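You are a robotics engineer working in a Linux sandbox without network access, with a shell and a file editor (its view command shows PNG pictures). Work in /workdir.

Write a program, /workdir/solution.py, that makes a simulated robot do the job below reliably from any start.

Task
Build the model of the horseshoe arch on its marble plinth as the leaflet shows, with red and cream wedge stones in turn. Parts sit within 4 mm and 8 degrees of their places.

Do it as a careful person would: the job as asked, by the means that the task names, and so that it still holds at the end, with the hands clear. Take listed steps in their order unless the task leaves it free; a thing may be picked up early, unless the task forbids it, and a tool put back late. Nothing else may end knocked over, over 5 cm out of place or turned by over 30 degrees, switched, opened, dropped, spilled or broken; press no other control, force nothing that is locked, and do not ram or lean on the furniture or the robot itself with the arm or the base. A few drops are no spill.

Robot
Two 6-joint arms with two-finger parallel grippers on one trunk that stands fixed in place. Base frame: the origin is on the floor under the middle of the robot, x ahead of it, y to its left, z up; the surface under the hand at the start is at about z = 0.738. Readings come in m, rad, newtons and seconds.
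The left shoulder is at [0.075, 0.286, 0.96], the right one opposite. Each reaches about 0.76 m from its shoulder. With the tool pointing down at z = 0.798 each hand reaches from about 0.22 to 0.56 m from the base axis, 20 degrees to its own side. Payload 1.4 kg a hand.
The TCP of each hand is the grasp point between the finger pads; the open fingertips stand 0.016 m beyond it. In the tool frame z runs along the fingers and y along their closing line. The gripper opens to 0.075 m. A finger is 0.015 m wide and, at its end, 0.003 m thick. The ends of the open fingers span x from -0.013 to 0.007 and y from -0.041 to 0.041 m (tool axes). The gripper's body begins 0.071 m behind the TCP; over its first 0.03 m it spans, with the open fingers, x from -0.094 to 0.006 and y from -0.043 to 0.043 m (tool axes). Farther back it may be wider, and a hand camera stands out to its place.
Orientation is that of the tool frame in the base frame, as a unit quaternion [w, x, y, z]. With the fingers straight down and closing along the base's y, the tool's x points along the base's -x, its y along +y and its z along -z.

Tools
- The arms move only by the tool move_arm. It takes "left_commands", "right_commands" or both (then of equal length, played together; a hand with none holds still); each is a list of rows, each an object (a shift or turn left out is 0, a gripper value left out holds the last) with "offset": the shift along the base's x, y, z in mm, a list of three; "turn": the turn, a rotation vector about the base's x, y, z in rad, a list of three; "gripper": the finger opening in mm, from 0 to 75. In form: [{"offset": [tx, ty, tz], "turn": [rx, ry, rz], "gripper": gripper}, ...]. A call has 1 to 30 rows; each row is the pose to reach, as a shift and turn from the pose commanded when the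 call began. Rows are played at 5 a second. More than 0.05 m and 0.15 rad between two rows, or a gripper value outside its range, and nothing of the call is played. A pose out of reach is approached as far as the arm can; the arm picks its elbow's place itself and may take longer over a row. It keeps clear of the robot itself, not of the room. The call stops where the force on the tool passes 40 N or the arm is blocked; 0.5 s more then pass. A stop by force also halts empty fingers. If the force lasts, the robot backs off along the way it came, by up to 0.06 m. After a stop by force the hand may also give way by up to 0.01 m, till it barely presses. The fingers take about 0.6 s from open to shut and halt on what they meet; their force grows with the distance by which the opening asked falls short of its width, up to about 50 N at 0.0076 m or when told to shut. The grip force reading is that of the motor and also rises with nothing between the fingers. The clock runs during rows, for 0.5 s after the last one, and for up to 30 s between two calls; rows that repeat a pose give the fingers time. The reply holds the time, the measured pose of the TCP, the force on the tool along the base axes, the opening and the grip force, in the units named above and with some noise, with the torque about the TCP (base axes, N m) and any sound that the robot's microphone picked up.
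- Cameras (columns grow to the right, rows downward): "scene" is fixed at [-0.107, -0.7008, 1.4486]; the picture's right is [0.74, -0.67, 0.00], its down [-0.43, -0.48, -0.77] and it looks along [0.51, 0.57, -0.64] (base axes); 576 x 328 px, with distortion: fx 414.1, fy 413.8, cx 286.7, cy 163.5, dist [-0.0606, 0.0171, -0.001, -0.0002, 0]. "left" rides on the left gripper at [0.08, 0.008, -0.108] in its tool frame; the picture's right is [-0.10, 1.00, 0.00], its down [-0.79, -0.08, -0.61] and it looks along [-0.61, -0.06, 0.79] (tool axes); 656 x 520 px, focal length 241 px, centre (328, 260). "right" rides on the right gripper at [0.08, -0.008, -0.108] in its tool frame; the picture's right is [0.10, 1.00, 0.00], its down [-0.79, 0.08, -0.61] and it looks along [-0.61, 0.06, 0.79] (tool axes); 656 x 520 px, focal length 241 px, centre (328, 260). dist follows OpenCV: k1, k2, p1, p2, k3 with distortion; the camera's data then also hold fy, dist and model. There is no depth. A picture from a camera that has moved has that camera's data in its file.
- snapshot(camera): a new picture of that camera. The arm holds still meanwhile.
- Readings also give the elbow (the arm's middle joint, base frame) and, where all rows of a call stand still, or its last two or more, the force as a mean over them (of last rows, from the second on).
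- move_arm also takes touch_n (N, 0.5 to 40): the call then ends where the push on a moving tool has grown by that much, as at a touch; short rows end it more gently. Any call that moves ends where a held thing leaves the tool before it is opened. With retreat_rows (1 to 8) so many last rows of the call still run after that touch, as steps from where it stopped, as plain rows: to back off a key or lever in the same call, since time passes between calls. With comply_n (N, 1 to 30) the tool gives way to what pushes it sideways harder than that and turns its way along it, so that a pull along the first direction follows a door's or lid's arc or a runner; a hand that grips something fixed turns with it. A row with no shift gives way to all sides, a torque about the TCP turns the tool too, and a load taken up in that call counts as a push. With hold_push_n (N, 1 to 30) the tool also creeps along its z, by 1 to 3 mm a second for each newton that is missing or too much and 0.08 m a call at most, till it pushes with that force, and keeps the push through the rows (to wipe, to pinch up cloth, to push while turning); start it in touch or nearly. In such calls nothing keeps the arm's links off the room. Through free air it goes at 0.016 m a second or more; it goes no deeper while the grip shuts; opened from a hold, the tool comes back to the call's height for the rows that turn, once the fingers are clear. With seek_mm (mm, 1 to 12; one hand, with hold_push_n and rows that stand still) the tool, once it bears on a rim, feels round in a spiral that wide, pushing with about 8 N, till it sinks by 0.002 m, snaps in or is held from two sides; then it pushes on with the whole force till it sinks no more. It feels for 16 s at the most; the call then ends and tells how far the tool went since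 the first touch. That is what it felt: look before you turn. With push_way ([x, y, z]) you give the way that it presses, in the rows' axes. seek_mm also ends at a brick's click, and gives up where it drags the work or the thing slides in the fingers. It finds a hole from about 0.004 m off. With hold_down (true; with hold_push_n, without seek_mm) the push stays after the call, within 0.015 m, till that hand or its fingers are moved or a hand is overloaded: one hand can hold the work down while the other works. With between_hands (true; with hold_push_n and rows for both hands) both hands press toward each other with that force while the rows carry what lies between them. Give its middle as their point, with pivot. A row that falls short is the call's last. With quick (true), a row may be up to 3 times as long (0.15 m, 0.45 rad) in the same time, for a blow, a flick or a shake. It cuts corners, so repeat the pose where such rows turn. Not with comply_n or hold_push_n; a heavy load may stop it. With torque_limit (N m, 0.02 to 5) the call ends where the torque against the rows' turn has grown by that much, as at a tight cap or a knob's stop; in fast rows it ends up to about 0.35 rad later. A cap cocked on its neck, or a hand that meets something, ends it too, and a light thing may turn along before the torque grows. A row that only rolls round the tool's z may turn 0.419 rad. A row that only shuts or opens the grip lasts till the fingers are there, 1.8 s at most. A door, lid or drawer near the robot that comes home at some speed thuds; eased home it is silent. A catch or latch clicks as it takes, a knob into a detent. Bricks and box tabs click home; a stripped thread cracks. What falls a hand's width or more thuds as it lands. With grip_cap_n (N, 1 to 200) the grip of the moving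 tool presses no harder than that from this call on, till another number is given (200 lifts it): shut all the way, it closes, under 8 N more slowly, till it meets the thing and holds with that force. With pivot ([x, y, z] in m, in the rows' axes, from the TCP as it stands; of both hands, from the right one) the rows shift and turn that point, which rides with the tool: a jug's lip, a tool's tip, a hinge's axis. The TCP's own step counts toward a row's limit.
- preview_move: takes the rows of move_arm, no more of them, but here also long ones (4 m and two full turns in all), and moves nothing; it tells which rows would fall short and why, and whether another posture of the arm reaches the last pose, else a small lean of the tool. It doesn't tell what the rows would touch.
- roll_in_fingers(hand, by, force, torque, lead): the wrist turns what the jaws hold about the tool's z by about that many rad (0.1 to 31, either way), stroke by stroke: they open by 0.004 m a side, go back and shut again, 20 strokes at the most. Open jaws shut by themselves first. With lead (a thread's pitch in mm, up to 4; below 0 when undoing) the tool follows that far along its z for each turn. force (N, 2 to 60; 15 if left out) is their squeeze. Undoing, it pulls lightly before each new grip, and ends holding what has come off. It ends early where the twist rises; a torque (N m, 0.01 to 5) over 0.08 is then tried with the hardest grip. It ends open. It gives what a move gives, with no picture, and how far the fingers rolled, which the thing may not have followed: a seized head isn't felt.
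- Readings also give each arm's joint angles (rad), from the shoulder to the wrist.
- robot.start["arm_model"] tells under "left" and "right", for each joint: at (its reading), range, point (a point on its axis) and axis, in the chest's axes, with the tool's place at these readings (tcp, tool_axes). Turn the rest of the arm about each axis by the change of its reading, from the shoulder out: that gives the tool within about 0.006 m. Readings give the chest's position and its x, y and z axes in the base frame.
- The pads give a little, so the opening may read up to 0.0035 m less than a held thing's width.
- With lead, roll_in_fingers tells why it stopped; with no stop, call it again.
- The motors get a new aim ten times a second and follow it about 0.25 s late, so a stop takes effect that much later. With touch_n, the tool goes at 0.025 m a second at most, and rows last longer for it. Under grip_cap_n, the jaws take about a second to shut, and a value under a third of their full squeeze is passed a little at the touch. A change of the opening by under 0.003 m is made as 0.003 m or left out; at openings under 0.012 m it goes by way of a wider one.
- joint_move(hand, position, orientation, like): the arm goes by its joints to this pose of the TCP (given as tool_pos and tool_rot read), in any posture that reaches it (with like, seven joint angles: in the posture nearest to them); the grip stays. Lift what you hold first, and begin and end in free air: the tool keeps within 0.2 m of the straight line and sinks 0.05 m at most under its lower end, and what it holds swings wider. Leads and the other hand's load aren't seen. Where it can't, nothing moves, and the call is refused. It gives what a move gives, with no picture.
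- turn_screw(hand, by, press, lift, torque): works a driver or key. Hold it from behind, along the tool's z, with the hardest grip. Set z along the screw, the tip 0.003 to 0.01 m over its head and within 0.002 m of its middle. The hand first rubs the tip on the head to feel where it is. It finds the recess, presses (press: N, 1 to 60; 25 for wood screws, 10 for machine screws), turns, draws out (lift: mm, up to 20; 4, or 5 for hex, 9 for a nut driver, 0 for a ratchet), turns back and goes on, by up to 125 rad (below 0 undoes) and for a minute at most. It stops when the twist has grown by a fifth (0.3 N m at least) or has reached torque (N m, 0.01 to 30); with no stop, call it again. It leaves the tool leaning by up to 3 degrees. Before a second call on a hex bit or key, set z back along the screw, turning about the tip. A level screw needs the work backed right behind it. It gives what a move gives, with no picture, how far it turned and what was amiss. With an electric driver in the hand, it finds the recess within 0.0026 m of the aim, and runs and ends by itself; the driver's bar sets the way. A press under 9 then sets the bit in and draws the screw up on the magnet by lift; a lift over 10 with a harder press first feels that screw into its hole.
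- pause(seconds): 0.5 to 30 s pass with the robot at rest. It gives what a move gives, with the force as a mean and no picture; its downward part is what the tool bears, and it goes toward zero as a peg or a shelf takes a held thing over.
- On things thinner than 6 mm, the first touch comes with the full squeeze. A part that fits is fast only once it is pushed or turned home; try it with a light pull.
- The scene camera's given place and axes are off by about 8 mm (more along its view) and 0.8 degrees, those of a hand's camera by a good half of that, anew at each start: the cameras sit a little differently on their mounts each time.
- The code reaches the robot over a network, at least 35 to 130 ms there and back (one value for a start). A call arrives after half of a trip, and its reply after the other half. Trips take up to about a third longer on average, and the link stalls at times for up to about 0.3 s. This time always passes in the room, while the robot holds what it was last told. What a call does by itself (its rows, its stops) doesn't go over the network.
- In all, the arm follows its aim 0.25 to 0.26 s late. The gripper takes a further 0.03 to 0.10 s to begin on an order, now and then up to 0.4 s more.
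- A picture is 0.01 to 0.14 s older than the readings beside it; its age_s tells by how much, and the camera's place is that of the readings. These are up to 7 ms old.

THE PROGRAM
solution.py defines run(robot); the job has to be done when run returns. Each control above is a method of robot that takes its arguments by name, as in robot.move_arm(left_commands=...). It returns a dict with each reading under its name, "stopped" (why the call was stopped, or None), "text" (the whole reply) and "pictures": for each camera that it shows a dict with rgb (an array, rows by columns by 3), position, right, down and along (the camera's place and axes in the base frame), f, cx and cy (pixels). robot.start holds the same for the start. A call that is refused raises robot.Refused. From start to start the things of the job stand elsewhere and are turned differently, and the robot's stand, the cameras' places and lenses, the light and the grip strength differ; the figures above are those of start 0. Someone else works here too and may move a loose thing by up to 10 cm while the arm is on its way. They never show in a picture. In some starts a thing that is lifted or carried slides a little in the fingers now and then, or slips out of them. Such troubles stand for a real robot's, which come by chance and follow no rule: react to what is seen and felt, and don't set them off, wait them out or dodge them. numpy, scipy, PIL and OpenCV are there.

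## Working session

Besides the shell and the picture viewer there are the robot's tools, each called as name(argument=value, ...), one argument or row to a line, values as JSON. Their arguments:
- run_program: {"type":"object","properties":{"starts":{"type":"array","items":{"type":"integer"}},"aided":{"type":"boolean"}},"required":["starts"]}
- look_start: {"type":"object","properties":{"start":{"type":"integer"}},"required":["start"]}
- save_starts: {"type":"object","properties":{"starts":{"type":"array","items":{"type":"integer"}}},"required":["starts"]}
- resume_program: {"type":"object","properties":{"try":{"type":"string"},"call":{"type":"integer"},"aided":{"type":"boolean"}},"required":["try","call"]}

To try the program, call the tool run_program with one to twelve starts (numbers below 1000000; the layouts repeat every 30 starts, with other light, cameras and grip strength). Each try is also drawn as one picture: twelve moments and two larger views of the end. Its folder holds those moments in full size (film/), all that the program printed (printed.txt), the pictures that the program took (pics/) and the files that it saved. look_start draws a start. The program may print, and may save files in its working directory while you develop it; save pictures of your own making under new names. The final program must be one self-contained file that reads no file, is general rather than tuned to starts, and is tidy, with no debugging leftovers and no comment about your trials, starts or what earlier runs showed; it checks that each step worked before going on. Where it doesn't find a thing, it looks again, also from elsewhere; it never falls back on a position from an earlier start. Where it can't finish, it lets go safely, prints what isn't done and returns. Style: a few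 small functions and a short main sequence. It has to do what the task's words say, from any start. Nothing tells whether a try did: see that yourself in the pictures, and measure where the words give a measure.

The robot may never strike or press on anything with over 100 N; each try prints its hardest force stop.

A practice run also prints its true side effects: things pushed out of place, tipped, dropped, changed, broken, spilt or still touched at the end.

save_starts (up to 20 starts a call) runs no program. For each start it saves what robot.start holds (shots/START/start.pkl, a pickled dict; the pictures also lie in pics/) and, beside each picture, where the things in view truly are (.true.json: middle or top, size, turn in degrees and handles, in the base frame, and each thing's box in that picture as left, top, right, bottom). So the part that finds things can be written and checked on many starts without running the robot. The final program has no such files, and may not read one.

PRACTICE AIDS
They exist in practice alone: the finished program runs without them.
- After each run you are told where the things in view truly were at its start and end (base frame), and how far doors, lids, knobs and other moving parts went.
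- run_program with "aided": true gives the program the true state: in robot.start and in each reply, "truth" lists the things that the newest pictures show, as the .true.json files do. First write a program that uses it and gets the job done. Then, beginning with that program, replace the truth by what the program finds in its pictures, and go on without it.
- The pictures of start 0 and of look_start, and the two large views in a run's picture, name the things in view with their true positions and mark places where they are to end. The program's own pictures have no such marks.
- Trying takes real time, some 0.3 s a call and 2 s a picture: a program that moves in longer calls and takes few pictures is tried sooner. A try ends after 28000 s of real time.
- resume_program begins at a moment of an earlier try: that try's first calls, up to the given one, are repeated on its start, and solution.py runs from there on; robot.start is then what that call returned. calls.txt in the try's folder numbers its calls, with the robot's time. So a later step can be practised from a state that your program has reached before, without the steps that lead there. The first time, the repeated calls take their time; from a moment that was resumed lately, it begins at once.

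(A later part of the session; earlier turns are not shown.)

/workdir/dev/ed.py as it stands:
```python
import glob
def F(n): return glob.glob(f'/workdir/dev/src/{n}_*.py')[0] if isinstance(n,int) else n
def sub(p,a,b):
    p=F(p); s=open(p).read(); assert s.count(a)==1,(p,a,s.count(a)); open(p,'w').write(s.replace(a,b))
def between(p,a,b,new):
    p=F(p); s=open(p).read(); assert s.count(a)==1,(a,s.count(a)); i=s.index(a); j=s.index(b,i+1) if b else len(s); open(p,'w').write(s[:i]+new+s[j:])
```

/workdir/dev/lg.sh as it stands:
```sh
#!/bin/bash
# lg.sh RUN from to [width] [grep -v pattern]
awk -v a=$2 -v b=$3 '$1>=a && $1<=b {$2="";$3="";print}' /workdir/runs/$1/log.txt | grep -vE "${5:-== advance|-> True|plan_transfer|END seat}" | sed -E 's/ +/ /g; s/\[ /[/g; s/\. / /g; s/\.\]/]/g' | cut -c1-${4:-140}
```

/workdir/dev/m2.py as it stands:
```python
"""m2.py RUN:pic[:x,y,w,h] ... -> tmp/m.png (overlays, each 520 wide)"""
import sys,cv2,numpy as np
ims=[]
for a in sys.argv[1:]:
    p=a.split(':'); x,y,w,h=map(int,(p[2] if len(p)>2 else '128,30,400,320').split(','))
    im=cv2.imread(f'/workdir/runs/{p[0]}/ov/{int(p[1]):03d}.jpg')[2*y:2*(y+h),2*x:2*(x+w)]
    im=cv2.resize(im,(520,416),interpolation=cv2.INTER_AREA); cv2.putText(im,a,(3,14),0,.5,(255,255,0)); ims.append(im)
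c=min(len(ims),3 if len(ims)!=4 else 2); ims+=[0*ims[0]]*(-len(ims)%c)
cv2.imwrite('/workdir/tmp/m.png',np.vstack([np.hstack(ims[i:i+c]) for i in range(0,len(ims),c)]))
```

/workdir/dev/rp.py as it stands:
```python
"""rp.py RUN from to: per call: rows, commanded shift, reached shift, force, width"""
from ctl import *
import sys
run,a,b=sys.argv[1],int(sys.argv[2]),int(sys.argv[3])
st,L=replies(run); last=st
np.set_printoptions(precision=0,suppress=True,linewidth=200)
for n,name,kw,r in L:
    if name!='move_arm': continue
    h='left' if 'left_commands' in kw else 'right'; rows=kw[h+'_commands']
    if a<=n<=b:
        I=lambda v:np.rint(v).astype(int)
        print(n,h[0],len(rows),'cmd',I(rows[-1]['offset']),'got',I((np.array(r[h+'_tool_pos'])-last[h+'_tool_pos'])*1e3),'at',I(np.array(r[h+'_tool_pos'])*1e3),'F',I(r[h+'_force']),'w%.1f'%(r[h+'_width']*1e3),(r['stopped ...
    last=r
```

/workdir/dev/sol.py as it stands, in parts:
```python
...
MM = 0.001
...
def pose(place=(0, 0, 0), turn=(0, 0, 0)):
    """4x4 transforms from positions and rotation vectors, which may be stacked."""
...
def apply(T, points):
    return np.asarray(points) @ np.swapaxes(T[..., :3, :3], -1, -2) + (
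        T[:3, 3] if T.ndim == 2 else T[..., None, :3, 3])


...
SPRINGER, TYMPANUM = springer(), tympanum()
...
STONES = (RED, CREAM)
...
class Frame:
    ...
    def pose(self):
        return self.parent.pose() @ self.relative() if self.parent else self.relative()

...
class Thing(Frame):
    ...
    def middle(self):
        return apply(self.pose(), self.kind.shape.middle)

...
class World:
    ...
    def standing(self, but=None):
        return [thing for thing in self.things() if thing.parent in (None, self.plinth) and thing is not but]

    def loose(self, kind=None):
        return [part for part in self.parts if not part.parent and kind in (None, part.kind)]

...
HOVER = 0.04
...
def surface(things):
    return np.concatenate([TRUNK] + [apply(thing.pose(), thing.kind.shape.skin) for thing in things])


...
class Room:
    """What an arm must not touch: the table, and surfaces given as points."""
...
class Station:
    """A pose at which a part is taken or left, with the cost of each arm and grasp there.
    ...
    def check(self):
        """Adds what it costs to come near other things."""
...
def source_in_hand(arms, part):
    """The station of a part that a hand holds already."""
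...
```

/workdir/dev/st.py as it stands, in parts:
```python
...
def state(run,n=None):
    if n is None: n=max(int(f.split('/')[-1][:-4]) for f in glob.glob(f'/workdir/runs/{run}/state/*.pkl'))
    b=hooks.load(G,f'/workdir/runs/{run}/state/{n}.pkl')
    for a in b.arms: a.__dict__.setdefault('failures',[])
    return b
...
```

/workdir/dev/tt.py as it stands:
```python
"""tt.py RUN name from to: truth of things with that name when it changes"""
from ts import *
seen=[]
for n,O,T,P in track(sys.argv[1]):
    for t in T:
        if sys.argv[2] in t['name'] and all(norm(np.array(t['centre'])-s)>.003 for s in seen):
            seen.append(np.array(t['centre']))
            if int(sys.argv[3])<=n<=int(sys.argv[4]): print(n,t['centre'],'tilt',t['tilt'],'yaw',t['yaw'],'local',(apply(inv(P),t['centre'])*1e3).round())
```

```bash
cd /workdir/dev; export OMP_NUM_THREADS=1; cat > t7.py <<'E'
from st import *
from sol import *
b=state('039_start218',512); w=b.world
p=min(w.loose(),key=lambda p:norm(p.middle()[:2]-(.446,-.374)))
others=surface(w.standing(p))
for g in (0,.2,.5,1):
    s=Station(p.kind,p.pose(),b.arms,Room(others),(HOVER*Z,g*MM*Z)); c0=s.costs.min(2).ravel()[[1132,1133,1134,1192,1193]]
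    print(g,c0,s.check().costs.min(2).ravel()[[1132,1133,1134,1192,1193]])
print(apply(p.pose(),p.kind.shape.corners)[:,2].min()*1e3)
seat=b.seats[13]; axes=w.plinth.pose()[:3,:3].T
for sh,c in seat.ways:
    s=Station(p.kind,w.plinth.pose()@seat.local,b.arms,Room(surface(w.standing())),sh@axes,c,seat).check().costs.min(2).ravel()
    print({int(i):round(float(s[i]),1) for i in np.flatnonzero(np.isfinite(s))})
E
python t7.py; awk '$1>=0' ../runs/039_start213/log.txt | grep -E "  (pick|place) St|PRINT|pull_rod" | cut -c1-105 | awk '$1>200 && $1<1400' | sed 's/Setback: the//; s/St(//; s/  */ /g' | head -70
```

```text
0 [3.2 inf inf 3.7 inf] [3.7 inf inf 3.7 inf]
0.2 [3.2 inf inf 3.7 inf] [3.6 inf inf 3.7 inf]
0.5 [3.2 inf inf 3.7 inf] [3.5 inf inf 3.7 inf]
1 [3.2 inf inf 3.7 3.5] [3.3 inf inf 3.7 inf]
737.9999999999999
{840: 1.9, 841: 2.0, 842: 2.3, 843: 3.6, 896: 4.6, 897: 3.8, 898: 3.5, 899: 1.9, 900: 2.1, 901: 2.2, 902: 2.5, 903: 4.0, 954: 6.9, 955: 5.0, 956: 4.2, 957: 3.8, 958: 2.1, 959: 2.1, 960: 2.7, 961: 2.7, 962: 3.1, 963: 4.8, 1013: 8.0, 1014: 6.1, 1015: 5.1, 1016: 3.1, 1017: 2.8, 1018: 2.7, 1019: 2.7, 1080: 2.3, 1081: 2.4, 1082: 2.9, 1132: 7.8, 1133: 6.5, 1134: 5.3, 1135: 4.5, 1136: 2.6, 1137: 2.5, 1138: 2.4, 1139: 2.3, 1140: 2.7, 1141: 2.8, 1142: 3.3, 1192: 7.8, 1193: 6.8, 1194: 4.2, 1195: 3.4, 1196: 3.0, 1197: 2.9, 1198: 2.8, 1199: 2.7, 1200: 2.9, 1201: 3.0, 1202: 3.5, 1251: 7.9, 1252: 7.3, 1253: 6.6, 1254: 4.1, 1255: 3.5, 1256: 3.1, 1257: 3.0, 1258: 2.9, 1259: 2.9, 1380: 3.2, 1381: 3.5, 1382: 3.9, 1383: 5.1, 1437: 3.7, 1438: 3.1, 1439: 3.1, 1440: 3.0, 1441: 3.2, 1442: 3.6, 1443: 4.9, 1494: 6.2, 1495: 4.4, 1496: 3.7, 1497: 3.3, 1498: 3.0, 1499: 3.0}
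{840: 2.9, 841: 3.0, 842: 3.2, 843: 4.0, 896: 5.6, 897: 4.8, 898: 4.5, 899: 2.9, 900: 3.1, 901: 3.1, 902: 3.3, 903: 4.2, 954: 7.9, 955: 6.0, 956: 5.2, 957: 4.8, 958: 3.1, 959: 3.1, 960: 3.6, 961: 3.7, 962: 3.9, 963: 4.9, 1013: 9.0, 1014: 7.1, 1015: 6.1, 1016: 4.1, 1017: 3.8, 1018: 3.7, 1019: 3.6, 1080: 3.3, 1081: 3.4, 1082: 3.6, 1083: 4.9, 1132: 8.8, 1133: 7.5, 1134: 6.3, 1135: 5.5, 1136: 3.6, 1137: 3.5, 1138: 3.4, 1139: 3.3, 1140: 3.7, 1141: 3.8, 1142: 4.0, 1143: 5.3, 1192: 8.8, 1193: 7.8, 1194: 5.2, 1195: 4.4, 1196: 4.0, 1197: 3.9, 1198: 3.8, 1199: 3.7, 1200: 3.8, 1201: 3.9, 1202: 4.2, 1203: 6.0, 1251: 8.9, 1252: 8.3, 1253: 7.6, 1254: 5.1, 1255: 4.5, 1256: 4.1, 1257: 4.0, 1258: 3.9, 1259: 3.8, 1380: 4.2, 1381: 4.4, 1382: 4.8, 1383: 5.5, 1437: 4.7, 1438: 4.1, 1439: 4.1, 1440: 4.0, 1441: 4.1, 1442: 4.4, 1443: 5.2, 1494: 7.2, 1495: 5.4, 1496: 4.7, 1497: 4.3, 1498: 4.0, 1499: 4.0}
 220 453 59 pick capital [ 642. -166. 738.]) 352 right tilt 48 grip [ 0. 0. 15.] w41 cost 1.8 q
 228 468 61 place capital [581. 48. 846.]) 601 right tilt 48 grip [ 0.9 -1.6 14.9] w41 cost 3.5 
 230 473 62 PRINT column capital slid in the fingers
 230 473 62 place capital [ 673. -193. 738.]) 601 right tilt 48 grip [-1.8 -0.5 14.9] w41 cost 
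 237 485 64 pick capital [ 672. -194. 738.]) 352 right tilt 48 grip [ 0. 0. 15.] w41 cost 1.8 q
 245 498 65 place capital [581. 49. 846.]) 601 right tilt 48 grip [ 0. -1.9 16.3] w41 cost 3.7 
 251 510 67 PRINT column capital slid in the fingers
 251 510 67 place capital [ 673. -193. 738.]) 601 right tilt 48 grip [-2. -0.6 16.4] w41 cost 
 258 521 68 pick capital [649. 547. 738.]) 52 left tilt 48 grip [ 0. 0. 15.] w41 cost 2.6 q [-16
 271 550 71 place capital [560. 192. 846.]) 300 left tilt 48 grip [ 0.4 2.4 16. ] w41 cost 3.3 q
 306 612 78 pick capital [ 672. -194. 738.]) 352 right tilt 48 grip [ 0. 0. 15.] w41 cost 1.8 q
 315 634 80 place capital [582. 49. 846.]) 601 right tilt 49 grip [ 1.5 -0.7 15.1] w41 cost 4.1 
 327 661 83 PRINT column capital slid in the fingers
 327 661 83 place capital [ 673. -193. 738.]) 601 right tilt 49 grip [-1.7 -0.7 15.2] w41 cost 
 334 673 84 pick capital [ 671. -194. 738.]) 352 right tilt 48 grip [ 0. 0. 15.] w41 cost 1.8 q
 342 686 86 place capital [582. 49. 846.]) 601 right tilt 48 grip [ 0.3 -0.6 15.5] w41 cost 4.7 
 348 698 87 PRINT column capital slid in the fingers
 348 698 87 place capital [ 673. -193. 738.]) 601 right tilt 48 grip [-0.6 -0.3 15.4] w41 cost 
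 355 709 89 pick capital [ 673. -195. 738.]) 352 right tilt 48 grip [ 0. 0. 15.] w41 cost 1.9 q
 365 727 90 place capital [582. 50. 846.]) 601 right tilt 48 grip [ 1.7 -1.7 14.9] w41 cost 6.7 
 367 731 91 PRINT column capital slid in the fingers
 367 731 92 place capital [ 577. -109. 738.]) 601 right tilt 48 grip [-2.3 -0.7 14.9] w41 cost 
 374 744 94 pick capital [ 574. -110. 738.]) 52 left tilt 48 grip [ 0. -0. 15.] w41 cost 2.1 q [
 383 770 98 place capital [583. 50. 846.]) 300 left tilt 48 grip [ 0.2 0.1 16.4] w41 cost 3.4 q
 402 804 101 pick springer [499. 451. 738.]) 17 left tilt 48 grip [ 1. 0. 20.] w30 cost 1.8 q [-1
 410 821 103 place springer [561. 192. 870.]) 600 left tilt 49 grip [ 2.2 0.1 19.3] w30 cost 4.1 
 426 850 106 pick springer [ 566. -199. 738.]) 611 right tilt 30 grip [ 1. 0. 20.] w30 cost 2.0 
 435 872 109 place springer [ 575. -113. 738.]) 1201 right tilt 29 grip [ 0.9 -0. 19. ] w30 cost
 463 925 117 pick springer [ 575. -114. 738.]) 259 left tilt 54 grip [ 3. 0. 31.] w40 cost 3.5 q
 473 944 118 place springer [583. 50. 870.]) 600 left tilt 53 grip [ 2.9 -0.6 29.7] w40 cost 3.5 
 495 977 121 pick tympanum [481. 586. 738.]) 49 left tilt 66 grip [ 0. -0. 58.] w37 cost 2.2 q [-5
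 505 999 123 place tympanum [571. 121. 878.]) 180 left tilt 66 grip [ 1.7 0.1 57.9] w37 cost 3.8 
 521 1028 129 pick red [469. 281. 751.]) 51 left tilt 26 grip [0. 0. 4.] w30 cost 2.1 q [-10. 68. 
 529 1047 131 place red [561. 193. 918.]) 840 left tilt 25 grip [0.3 0.1 3.7] w30 cost 5.0 q [-1. 5
 544 1075 138 pick red [497. -75. 751.]) 1445 right tilt 50 grip [ 3.5 -0. 14. ] w30 cost 2.8 q [ 
 553 1101 148 place red [ 601. -169. 751.]) 1681 right tilt 51 grip [ 4.9 -0.1 14.7] w30 cost 3.7
 560 1121 151 pick red [ 600. -170. 751.]) 846 right tilt 44 grip [0. 0. 4.] w30 cost 1.8 q [ 10. 
 568 1137 160 place red [ 601. -169. 751.]) 1681 right tilt 44 grip [-0.3 -0.1 5.1] w30 cost 3.4
 575 1155 164 pick red [ 599. -170. 751.]) 846 right tilt 44 grip [0. 0. 4.] w30 cost 1.8 q [ 10. 
 583 1171 173 place red [ 601. -169. 751.]) 1681 right tilt 44 grip [ 1.6 -0.1 5. ] w30 cost 3.4
 590 1188 176 pick red [ 600. -170. 751.]) 846 right tilt 44 grip [0. 0. 4.] w30 cost 1.8 q [ 10. 
 598 1204 185 place red [ 601. -169. 751.]) 1681 right tilt 44 grip [ 2. -0. 4.8] w30 cost 3.4
 605 1222 189 pick red [656. -71. 751.]) 846 right tilt 44 grip [0. 0. 4.] w30 cost 2.0 q [ 17. 66
 613 1238 197 place red [565. -85. 751.]) 1681 right tilt 44 grip [ 1.8 -0.1 4.2] w30 cost 3.4 q 
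 620 1256 200 pick red [564. -87. 751.]) 846 right tilt 44 grip [0. 0. 4.] w30 cost 1.8 q [ 16. 50
 628 1272 210 place red [565. -85. 751.]) 1681 right tilt 44 grip [ 1. -0. 5.3] w30 cost 3.4 q 
 635 1290 213 pick red [566. -86. 751.]) 846 right tilt 44 grip [0. 0. 4.] w30 cost 1.8 q [ 16. 51
 643 1305 222 place red [565. -85. 751.]) 1681 right tilt 44 grip [ 0.2 -0.1 3.4] w30 cost 3.4 q 
 650 1322 225 pick red [563. -87. 751.]) 846 right tilt 44 grip [0. 0. 4.] w30 cost 1.8 q [ 16. 50
 658 1338 234 place red [565. -85. 751.]) 1681 right tilt 43 grip [ 0.1 -0. 4.3] w30 cost 3.4 q 
 665 1355 238 pick red [564. -86. 751.]) 845 right tilt 50 grip [0. 0. 4.] w30 cost 3.4 q [ 15. 49
 673 1371 247 place red [493. -61. 751.]) 1681 right tilt 50 grip [-0.8 -0.1 3.7] w30 cost 3.6 q 
 680 1390 251 pick red [ 600. -170. 751.]) 1145 right tilt 50 grip [-3.5 0. 14. ] w30 cost 4.2 q
 688 1408 261 place red [ 625. -121. 751.]) 1681 right tilt 50 grip [-3.8 -0. 14.7] w30 cost 3.4
 695 1427 266 pick red [493. -62. 751.]) 847 right tilt 38 grip [0. 0. 4.] w30 cost 2.6 q [ 29. 39
 703 1445 275 place red [ 577. -193. 751.]) 1681 right tilt 38 grip [ 0.5 -0. 4.5] w30 cost 3.4
 710 1464 279 pick red [ 575. -193. 751.]) 905 right tilt 50 grip [0. 0. 9.] w30 cost 2.8 q [ 15. 
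 718 1481 290 place red [ 685. -205. 751.]) 1681 right tilt 51 grip [ 2.2 -0. 10.6] w30 cost 3.7
 725 1501 295 pick red [ 624. -123. 751.]) 847 right tilt 38 grip [0. 0. 4.] w30 cost 2.7 q [ 12. 
 733 1522 306 place red [ 601. -109. 751.]) 1681 right tilt 38 grip [ 2.8 -0.1 4.4] w30 cost 3.5
 740 1544 310 pick red [ 599. -108. 751.]) 1085 right tilt 50 grip [-5. 0. 11.] w30 cost 3.2 q [ 
 748 1560 320 place red [ 589. -169. 751.]) 1681 right tilt 50 grip [-3. 0.2 14.7] w30 cost 3.5
 755 1580 326 pick red [ 586. -169. 751.]) 847 right tilt 38 grip [0. 0. 4.] w30 cost 2.7 q [ 20. 
 763 1598 337 place red [493. -61. 751.]) 1681 right tilt 37 grip [-1.6 0. 4.1] w30 cost 3.5 q 
 770 1619 342 pick red [492. -62. 751.]) 845 right tilt 50 grip [0. 0. 4.] w30 cost 2.7 q [ 37. 40
 778 1635 354 place red [493. -61. 751.]) 1681 right tilt 50 grip [-0.4 0. 3.9] w30 cost 3.6 q 
 785 1659 358 pick red [494. -63. 751.]) 1490 right tilt 20 grip [-3.5 0. 14. ] w30 cost 3.1 q [ 
 793 1682 373 place red [553. -73. 751.]) 1681 right tilt 19 grip [-2.6 0. 15.5] w30 cost 4.0 q 
 801 1711 378 pick red [552. -73. 751.]) 6 left tilt 44 grip [0. 0. 4.] w30 cost 2.1 q [39. 62. 71.
 812 1745 393 place red [553. 479. 751.]) 840 left tilt 44 grip [0.3 0. 3.8] w30 cost 3.3 q [-17.
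```

```bash
cd /workdir/dev; export OMP_NUM_THREADS=1; cat > t7.py <<'E'
from st import *
from sol import *
for run,n,si in (('039_start218',520,13),('039_start213',568,10)):
    b=state(run,n); w=b.world
    p=[a.load for a in b.arms if a.load][0]
    src=source_in_hand(b.arms,p); kind=src.kind
    print(kind in STONES, kind.rests[:2 if kind in STONES else 1].__len__())
E
python t7.py; grep -n "kind in STONES\|kind is [A-Z]\|kind is not [A-Z]\|kind not in" src/50_planning.py src/60_acting.py; grep -n "STONES" ../tmp/src_v4/50_planning.py ../tmp/src_v5/50_planning.py
```

```text
False 1
False 1
src/50_planning.py:261:    usual = kind.rests[:2 if kind in STONES else 1]
src/50_planning.py:262:    tips = () if kind.round or kind is TYMPANUM else (0.25, -0.25)
src/60_acting.py:203:        if seat.kind is TYMPANUM and shift[2] > 0.01:
src/60_acting.py:206:        return guides[0] @ inv(self.seats[8].local) @ seat.local if seat.kind in STONES else seat.local
src/60_acting.py:215:        return bool(view) and part.shows() and (part.kind is not RED or has_colour(view, view.redness, RED, part.pose()))
src/60_acting.py:276:            self.steer(arm, target, (1.1 if part.kind is FOOT else 1.8) * MM)
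src/60_acting.py:345:            wedged = 2.5 * MM * (attempt == 6 and seat.kind in STONES)  # a wedged stone settles once it is free
src/60_acting.py:350:                if depth > 6 * MM and seat.kind is not TYMPANUM:  # cocked on its rod, it slides on once it is free
src/60_acting.py:357:        stride = 5 * MM if arm.load.kind is TYMPANUM else 1.5 * MM  # a lingering panel would turn the springers
src/60_acting.py:522:                    if seat.kind in STONES and part.share > 0.5:
../tmp/src_v4/50_planning.py:244:    usual = kind.rests[:2 if kind in STONES else 1]
../tmp/src_v5/50_planning.py:254:    usual = kind.rests[:2 if kind in STONES else 1]
```

```bash
cd /workdir/dev; export OMP_NUM_THREADS=1; python - <<'E'
from ed import *
sub(50,"kind.rests[:2 if kind in STONES else 1]","kind.rests[:2 if parts[0].kind in STONES else 1]")
sub(50,"if kind.round or kind is TYMPANUM else (0.25","if kind.round or parts[0].kind is TYMPANUM else (0.25")
E
grep -n "station.kind\|\.kind ==" src/*.py | cut -c1-140; ./lg.sh 039_start213 222 251 170 "plan_tr|->|==" ; ./lg.sh 039_start213 1340 1400 170 "plan_tr|==" | head -40
```

```text
src/60_acting.py:353:        raise Setback(f"the {station.kind.name} did not go in")
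222 pic76 r off [2.8 -1.4 5.4] [-3 -4 -6] w54.6 n18 mar 0.45/0.4 cap 0.57/0.9 spr 0.68/0.7
225 pic77 r off [0.2 -1.4 -0.4] [-1 1 -0] w54.6 n18 mar 0.34/0.4 cap 0.29/0.3 spr 0.54/1.0
228 pic78 r off [-1.1 -1 -6.1] [-1 8 -0] w41.0 n18 mar 0.40/0.5 cap 0.56/0.8 spr 0.69/0.8 LOW capital[650 546] load [1.3 -0 -0.3 7.2 6.9 -0.6]
228 place St(capital [581 48 846]) 601 right tilt 48 grip [0.9 -1.6 14.9] w41 cost 3.5 q [33 49 72 11 87 0]
230 pic79 r off [-0.5 -0.1 -6.8] [-5 8 4] w41.0 n18 mar 0.67/0.5 cap 0.36/0.9 sha 0.66/1.0 LOW capital[580 48] load [1.3 -0 -0.3 7.2 6.9 -0.6]
230 !! SETBACK the column capital slid in the fingers
230 PRINT Setback: the column capital slid in the fingers
230 set_aside capital[580 48]
230 place St(capital [673 -193 738]) 601 right tilt 48 grip [-1.8 -0.5 14.9] w41 cost 3.4 q [9 59 80 -7 86 -0]
232 pic80 r off [1.8 2.6 6.5] [-1 -14 5] w41.0 n18 mar 0.59/0.1 cap 0.52/0.9 spr 0.60/0.4 load [1.6 0 -0.4 6.8 7.5 -0 ]
237 pic81 r off [0.4 0.5 -6 ] [-3 6 3] w55.0 n18 mar 0.63/0.1 cap 0.58/1.0 spr 0.65/0.6
237 pick St(capital [672 -194 738]) 352 right tilt 48 grip [0 0 15] w41 cost 1.8 q [9 59 79 -6 86 0]
239 pic82 r off [-2.1 1 -6.7] [-7 4 7] w55.0 n18 mar 0.63/0.1 cap 0.54/1.0 spr 0.66/0.6
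242 pic83 r off [-1.2 -1 -0.3] [-0 2 -2] w55.0 n18 cap 0.41/1.0 spr 0.58/0.8 LOW capital[672 -194]
245 pic84 r off [0.2 -1.2 -4.9] [-1 5 -1] w41.0 n18 mar 0.58/0.1 cap 0.45/0.9 spr 0.63/0.6 load [0.5 0 -1.6 1.1 5.5 -0.1]
245 place St(capital [581 49 846]) 601 right tilt 48 grip [0 -1.9 16.3] w41 cost 3.7 q [39 52 64 19 113 26]
247 pic85 r off [0.6 -1.2 -4.2] [-6 9 3] w41.0 n18 mar 0.82/0.4 cap 0.45/0.8 sha 0.68/0.9 load [0.6 0 -1.7 3.1 5.9 0.1]
249 pic86 r off [0.2 0.3 -1.5] [0 2 1] w41.0 n18 mar 0.86/0.4 cap 0.33/0.8 sha 0.67/0.9 LOW capital[581 49] load [0.6 0 -1.7 3.1 6 0.1]
251 !! SETBACK the column capital slid in the fingers
251 PRINT Setback: the column capital slid in the fingers
251 set_aside capital[582 49]
251 place St(capital [673 -193 738]) 601 right tilt 48 grip [-2 -0.6 16.4] w41 cost 3.3 q [9 58 80 -7 86 0]
1343 pic470 r off [-0.5 1.2 -2.5] [-3 1 -3] w43.7 n17 cre 0.83/0.6 red 0.55/0.7
1343 inspect [tympanum[573 123] red[585 49] red[561 194] cream[583 61] cream[563 186]] [right]
1343 look_at [573 122 929] [right] [326 86 1008]
1345 pic471 r off [3.3 -1.8 -5.8] [-10 12 1] w43.7 n17 mar 0.84/0.3 cre 0.78/0.7 tym 0.98/1.0 LOW capital[584 52] capital[562 194]
1345 look_at [583 60 942] None [326 86 1008]
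1347 pic472 r off [-0.7 3.4 -1.3] [-1 -6 -2] w43.7 n17 mar 0.84/0.3 cre 0.76/0.9 red 0.83/0.6
1347 arch s8[0.3,-1.1,0.5]1m94 s9[1.8,0.1,0.9]1m83 s10[1.1,-1.7,0.5]1m81 s11[0.1,0.1,-0.2]0m75 s12[0.7,-1.4,0.2]1m86
1347 -> [[St(red [467 135 751]) St(red [517 527 751]) St(red [581 76 962])] [39 583]]
1347 pick St(red [467 135 751]) 39 left tilt 46 grip [0 0 4] w30 cost 2.5 q [12 40 113 4 50 -51]
1350 pic473 l off [-2.2 0.5 2.4] [-4 5 0] w43.7 n17 mar 0.68/0.4 red 0.85/1.0 cre 0.77/0.8
1353 pic474 l off [-1.7 -1.6 -0.5] [3 5 2] w43.7 n17 mar 0.49/0.3 red 0.79/1.0 cre 0.52/0.2
1355 pic475 l off [-0.9 -2.1 -0.3] [1 3 4] w43.7 n17 mar 0.60/0.3 red 0.81/1.0 cre 0.57/0.2
1358 pic476 l off [-2.1 -2.2 -2.7] [-1 5 -1] w29.6 n17 mar 0.67/0.4 red 0.84/0.7 cre 0.68/0.6 load [-0.1 -0 -0.6 1.4 4.9 2.3]
1358 -> [[St(red [465 135 788]) St(red [517 527 751]) St(red [581 76 962])] [840 583]]
1358 place St(red [517 527 751]) 840 left tilt 46 grip [0.1 0 5.8] w30 cost 3.5 q [-19 47 102 -5 118 32]
1360 pic477 l off [-2.4 -3.8 2.1] [-4 4 -8] w29.6 n17 red 0.62/0.7 load [-0.3 -0 -0.5 3.1 6.7 2.5]
1365 pic478 l off [-2.5 -0.8 -5.3] [-2 11 5] w43.7 n17 red 0.14/1.0 LOW red[517 527]
1365 -> [[St(red [517 527 751]) St(red [581 76 962])] [583]]
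1365 pick St(red [517 527 751]) 583 left tilt 22 grip [-5 0 11] w30 cost 2.2 q [-25 57 70 37 102 34]
1367 forget red[517 527]
1367 pic479 l off [0.3 -1.7 2.9] [6 -5 -2] w43.7 n16
1367 !! SETBACK the red wedge stone is not where it was
1367 PRINT Setback: the red wedge stone is not where it was
1367 look_at [517 527 763]
1369 pic480 l off [-0.1 0.2 -1.7] [2 -1 10] w43.7 n16 mar 0.58/0.2 cre 0.85/1.0 red 0.64/1.0
1369 look_at [443 -257 763]
1372 pic481 r off [-1.1 -1.8 1 ] [1 -7 0] w43.7 n16 mar 0.61/0.6 red 0.79/0.7 cre 0.90/0.9
1372 look_at [443 503 763]
1375 pic482 l off [-3 -0.3 1.1] [2 1 10] w43.7 n16 mar 0.72/0.6 cre 0.78/1.0 red 0.75/0.9
1375 look_at [723 -277 763]
1378 pic483 r off [-0.8 -3.1 2 ] [-6 -1 -10] w43.7 n16 mar 0.46/0.2 sha 0.44/0.2 foo 0.80/0.5
1378 look_at [723 523 763]
1381 pic484 l off [-1.9 1.4 1.3] [-2 5 0] w43.7 n16 red 0.62/1.0
1381 look_at [383 123 763]
1383 pic485 l off [1.2 -1.2 -2.1] [0 -1 4] w43.7 n16 mar 0.83/0.5 cre 0.65/0.3 red 0.66/0.5
1383 look_at [693 123 763]
1385 pic486 l off [-0.5 0.1 3.2] [-1 4 -3] w43.7 n16 mar 0.84/0.5 tym 1.06/0.7 cre 0.53/0.2
1385 look_at [573 -497 763]
1388 pic487 r off [-0.4 -2.7 1.7] [-4 -1 -0] w43.7 n16
1388 look_at [573 743 763]
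```

```bash
cd /workdir/dev; export OMP_NUM_THREADS=1; python m2.py 039_start213:477:200,150,260,220 039_start213:478:200,150,260,220 039_start213:479:200,150,260,220 039_start213:79:200,180,260,220 039_start213:86:200,180,260,220 039_start213:84:200,180,260,220; python tt.py 039_start213 "red wedge stone" 1355 1372 | cut -c1-200 | tail -8; python rp.py 039_start213 1359 1365 | cut -c1-200
```

```text
1358 [0.458, 0.13, 0.791] tilt 80 yaw -76.0 local [ -28. -106.   50.]
1360 [0.51, 0.514, 0.796] tilt 80 yaw 57.0 local [-401.   -1.   55.]
1365 [0.546, 0.545, 0.765] tilt 122 yaw 133.0 local [-427.   39.   24.]
1359 l 25 cmd [ 55 386   0] got [ 53 382   3] at [511 514 801] F [-2 -1  0] w29.6  
1361 l 15 cmd [  0   0 -40] got [ 22  12 -14] at [533 526 787] F [-2  0  3] w29.6  
1362 l 2 cmd [-3 -2 -4] got [0 0 0] at [533 525 787] F [0 1 5] w29.6  
1363 l 1 cmd [0 0 0] got [-10  -3 -11] at [524 522 776] F [0 0 3] w43.7  
1364 l 6 cmd [ 0  0 39] got [-13  -4  18] at [511 517 793] F [ 2  0 -3] w43.7  
```

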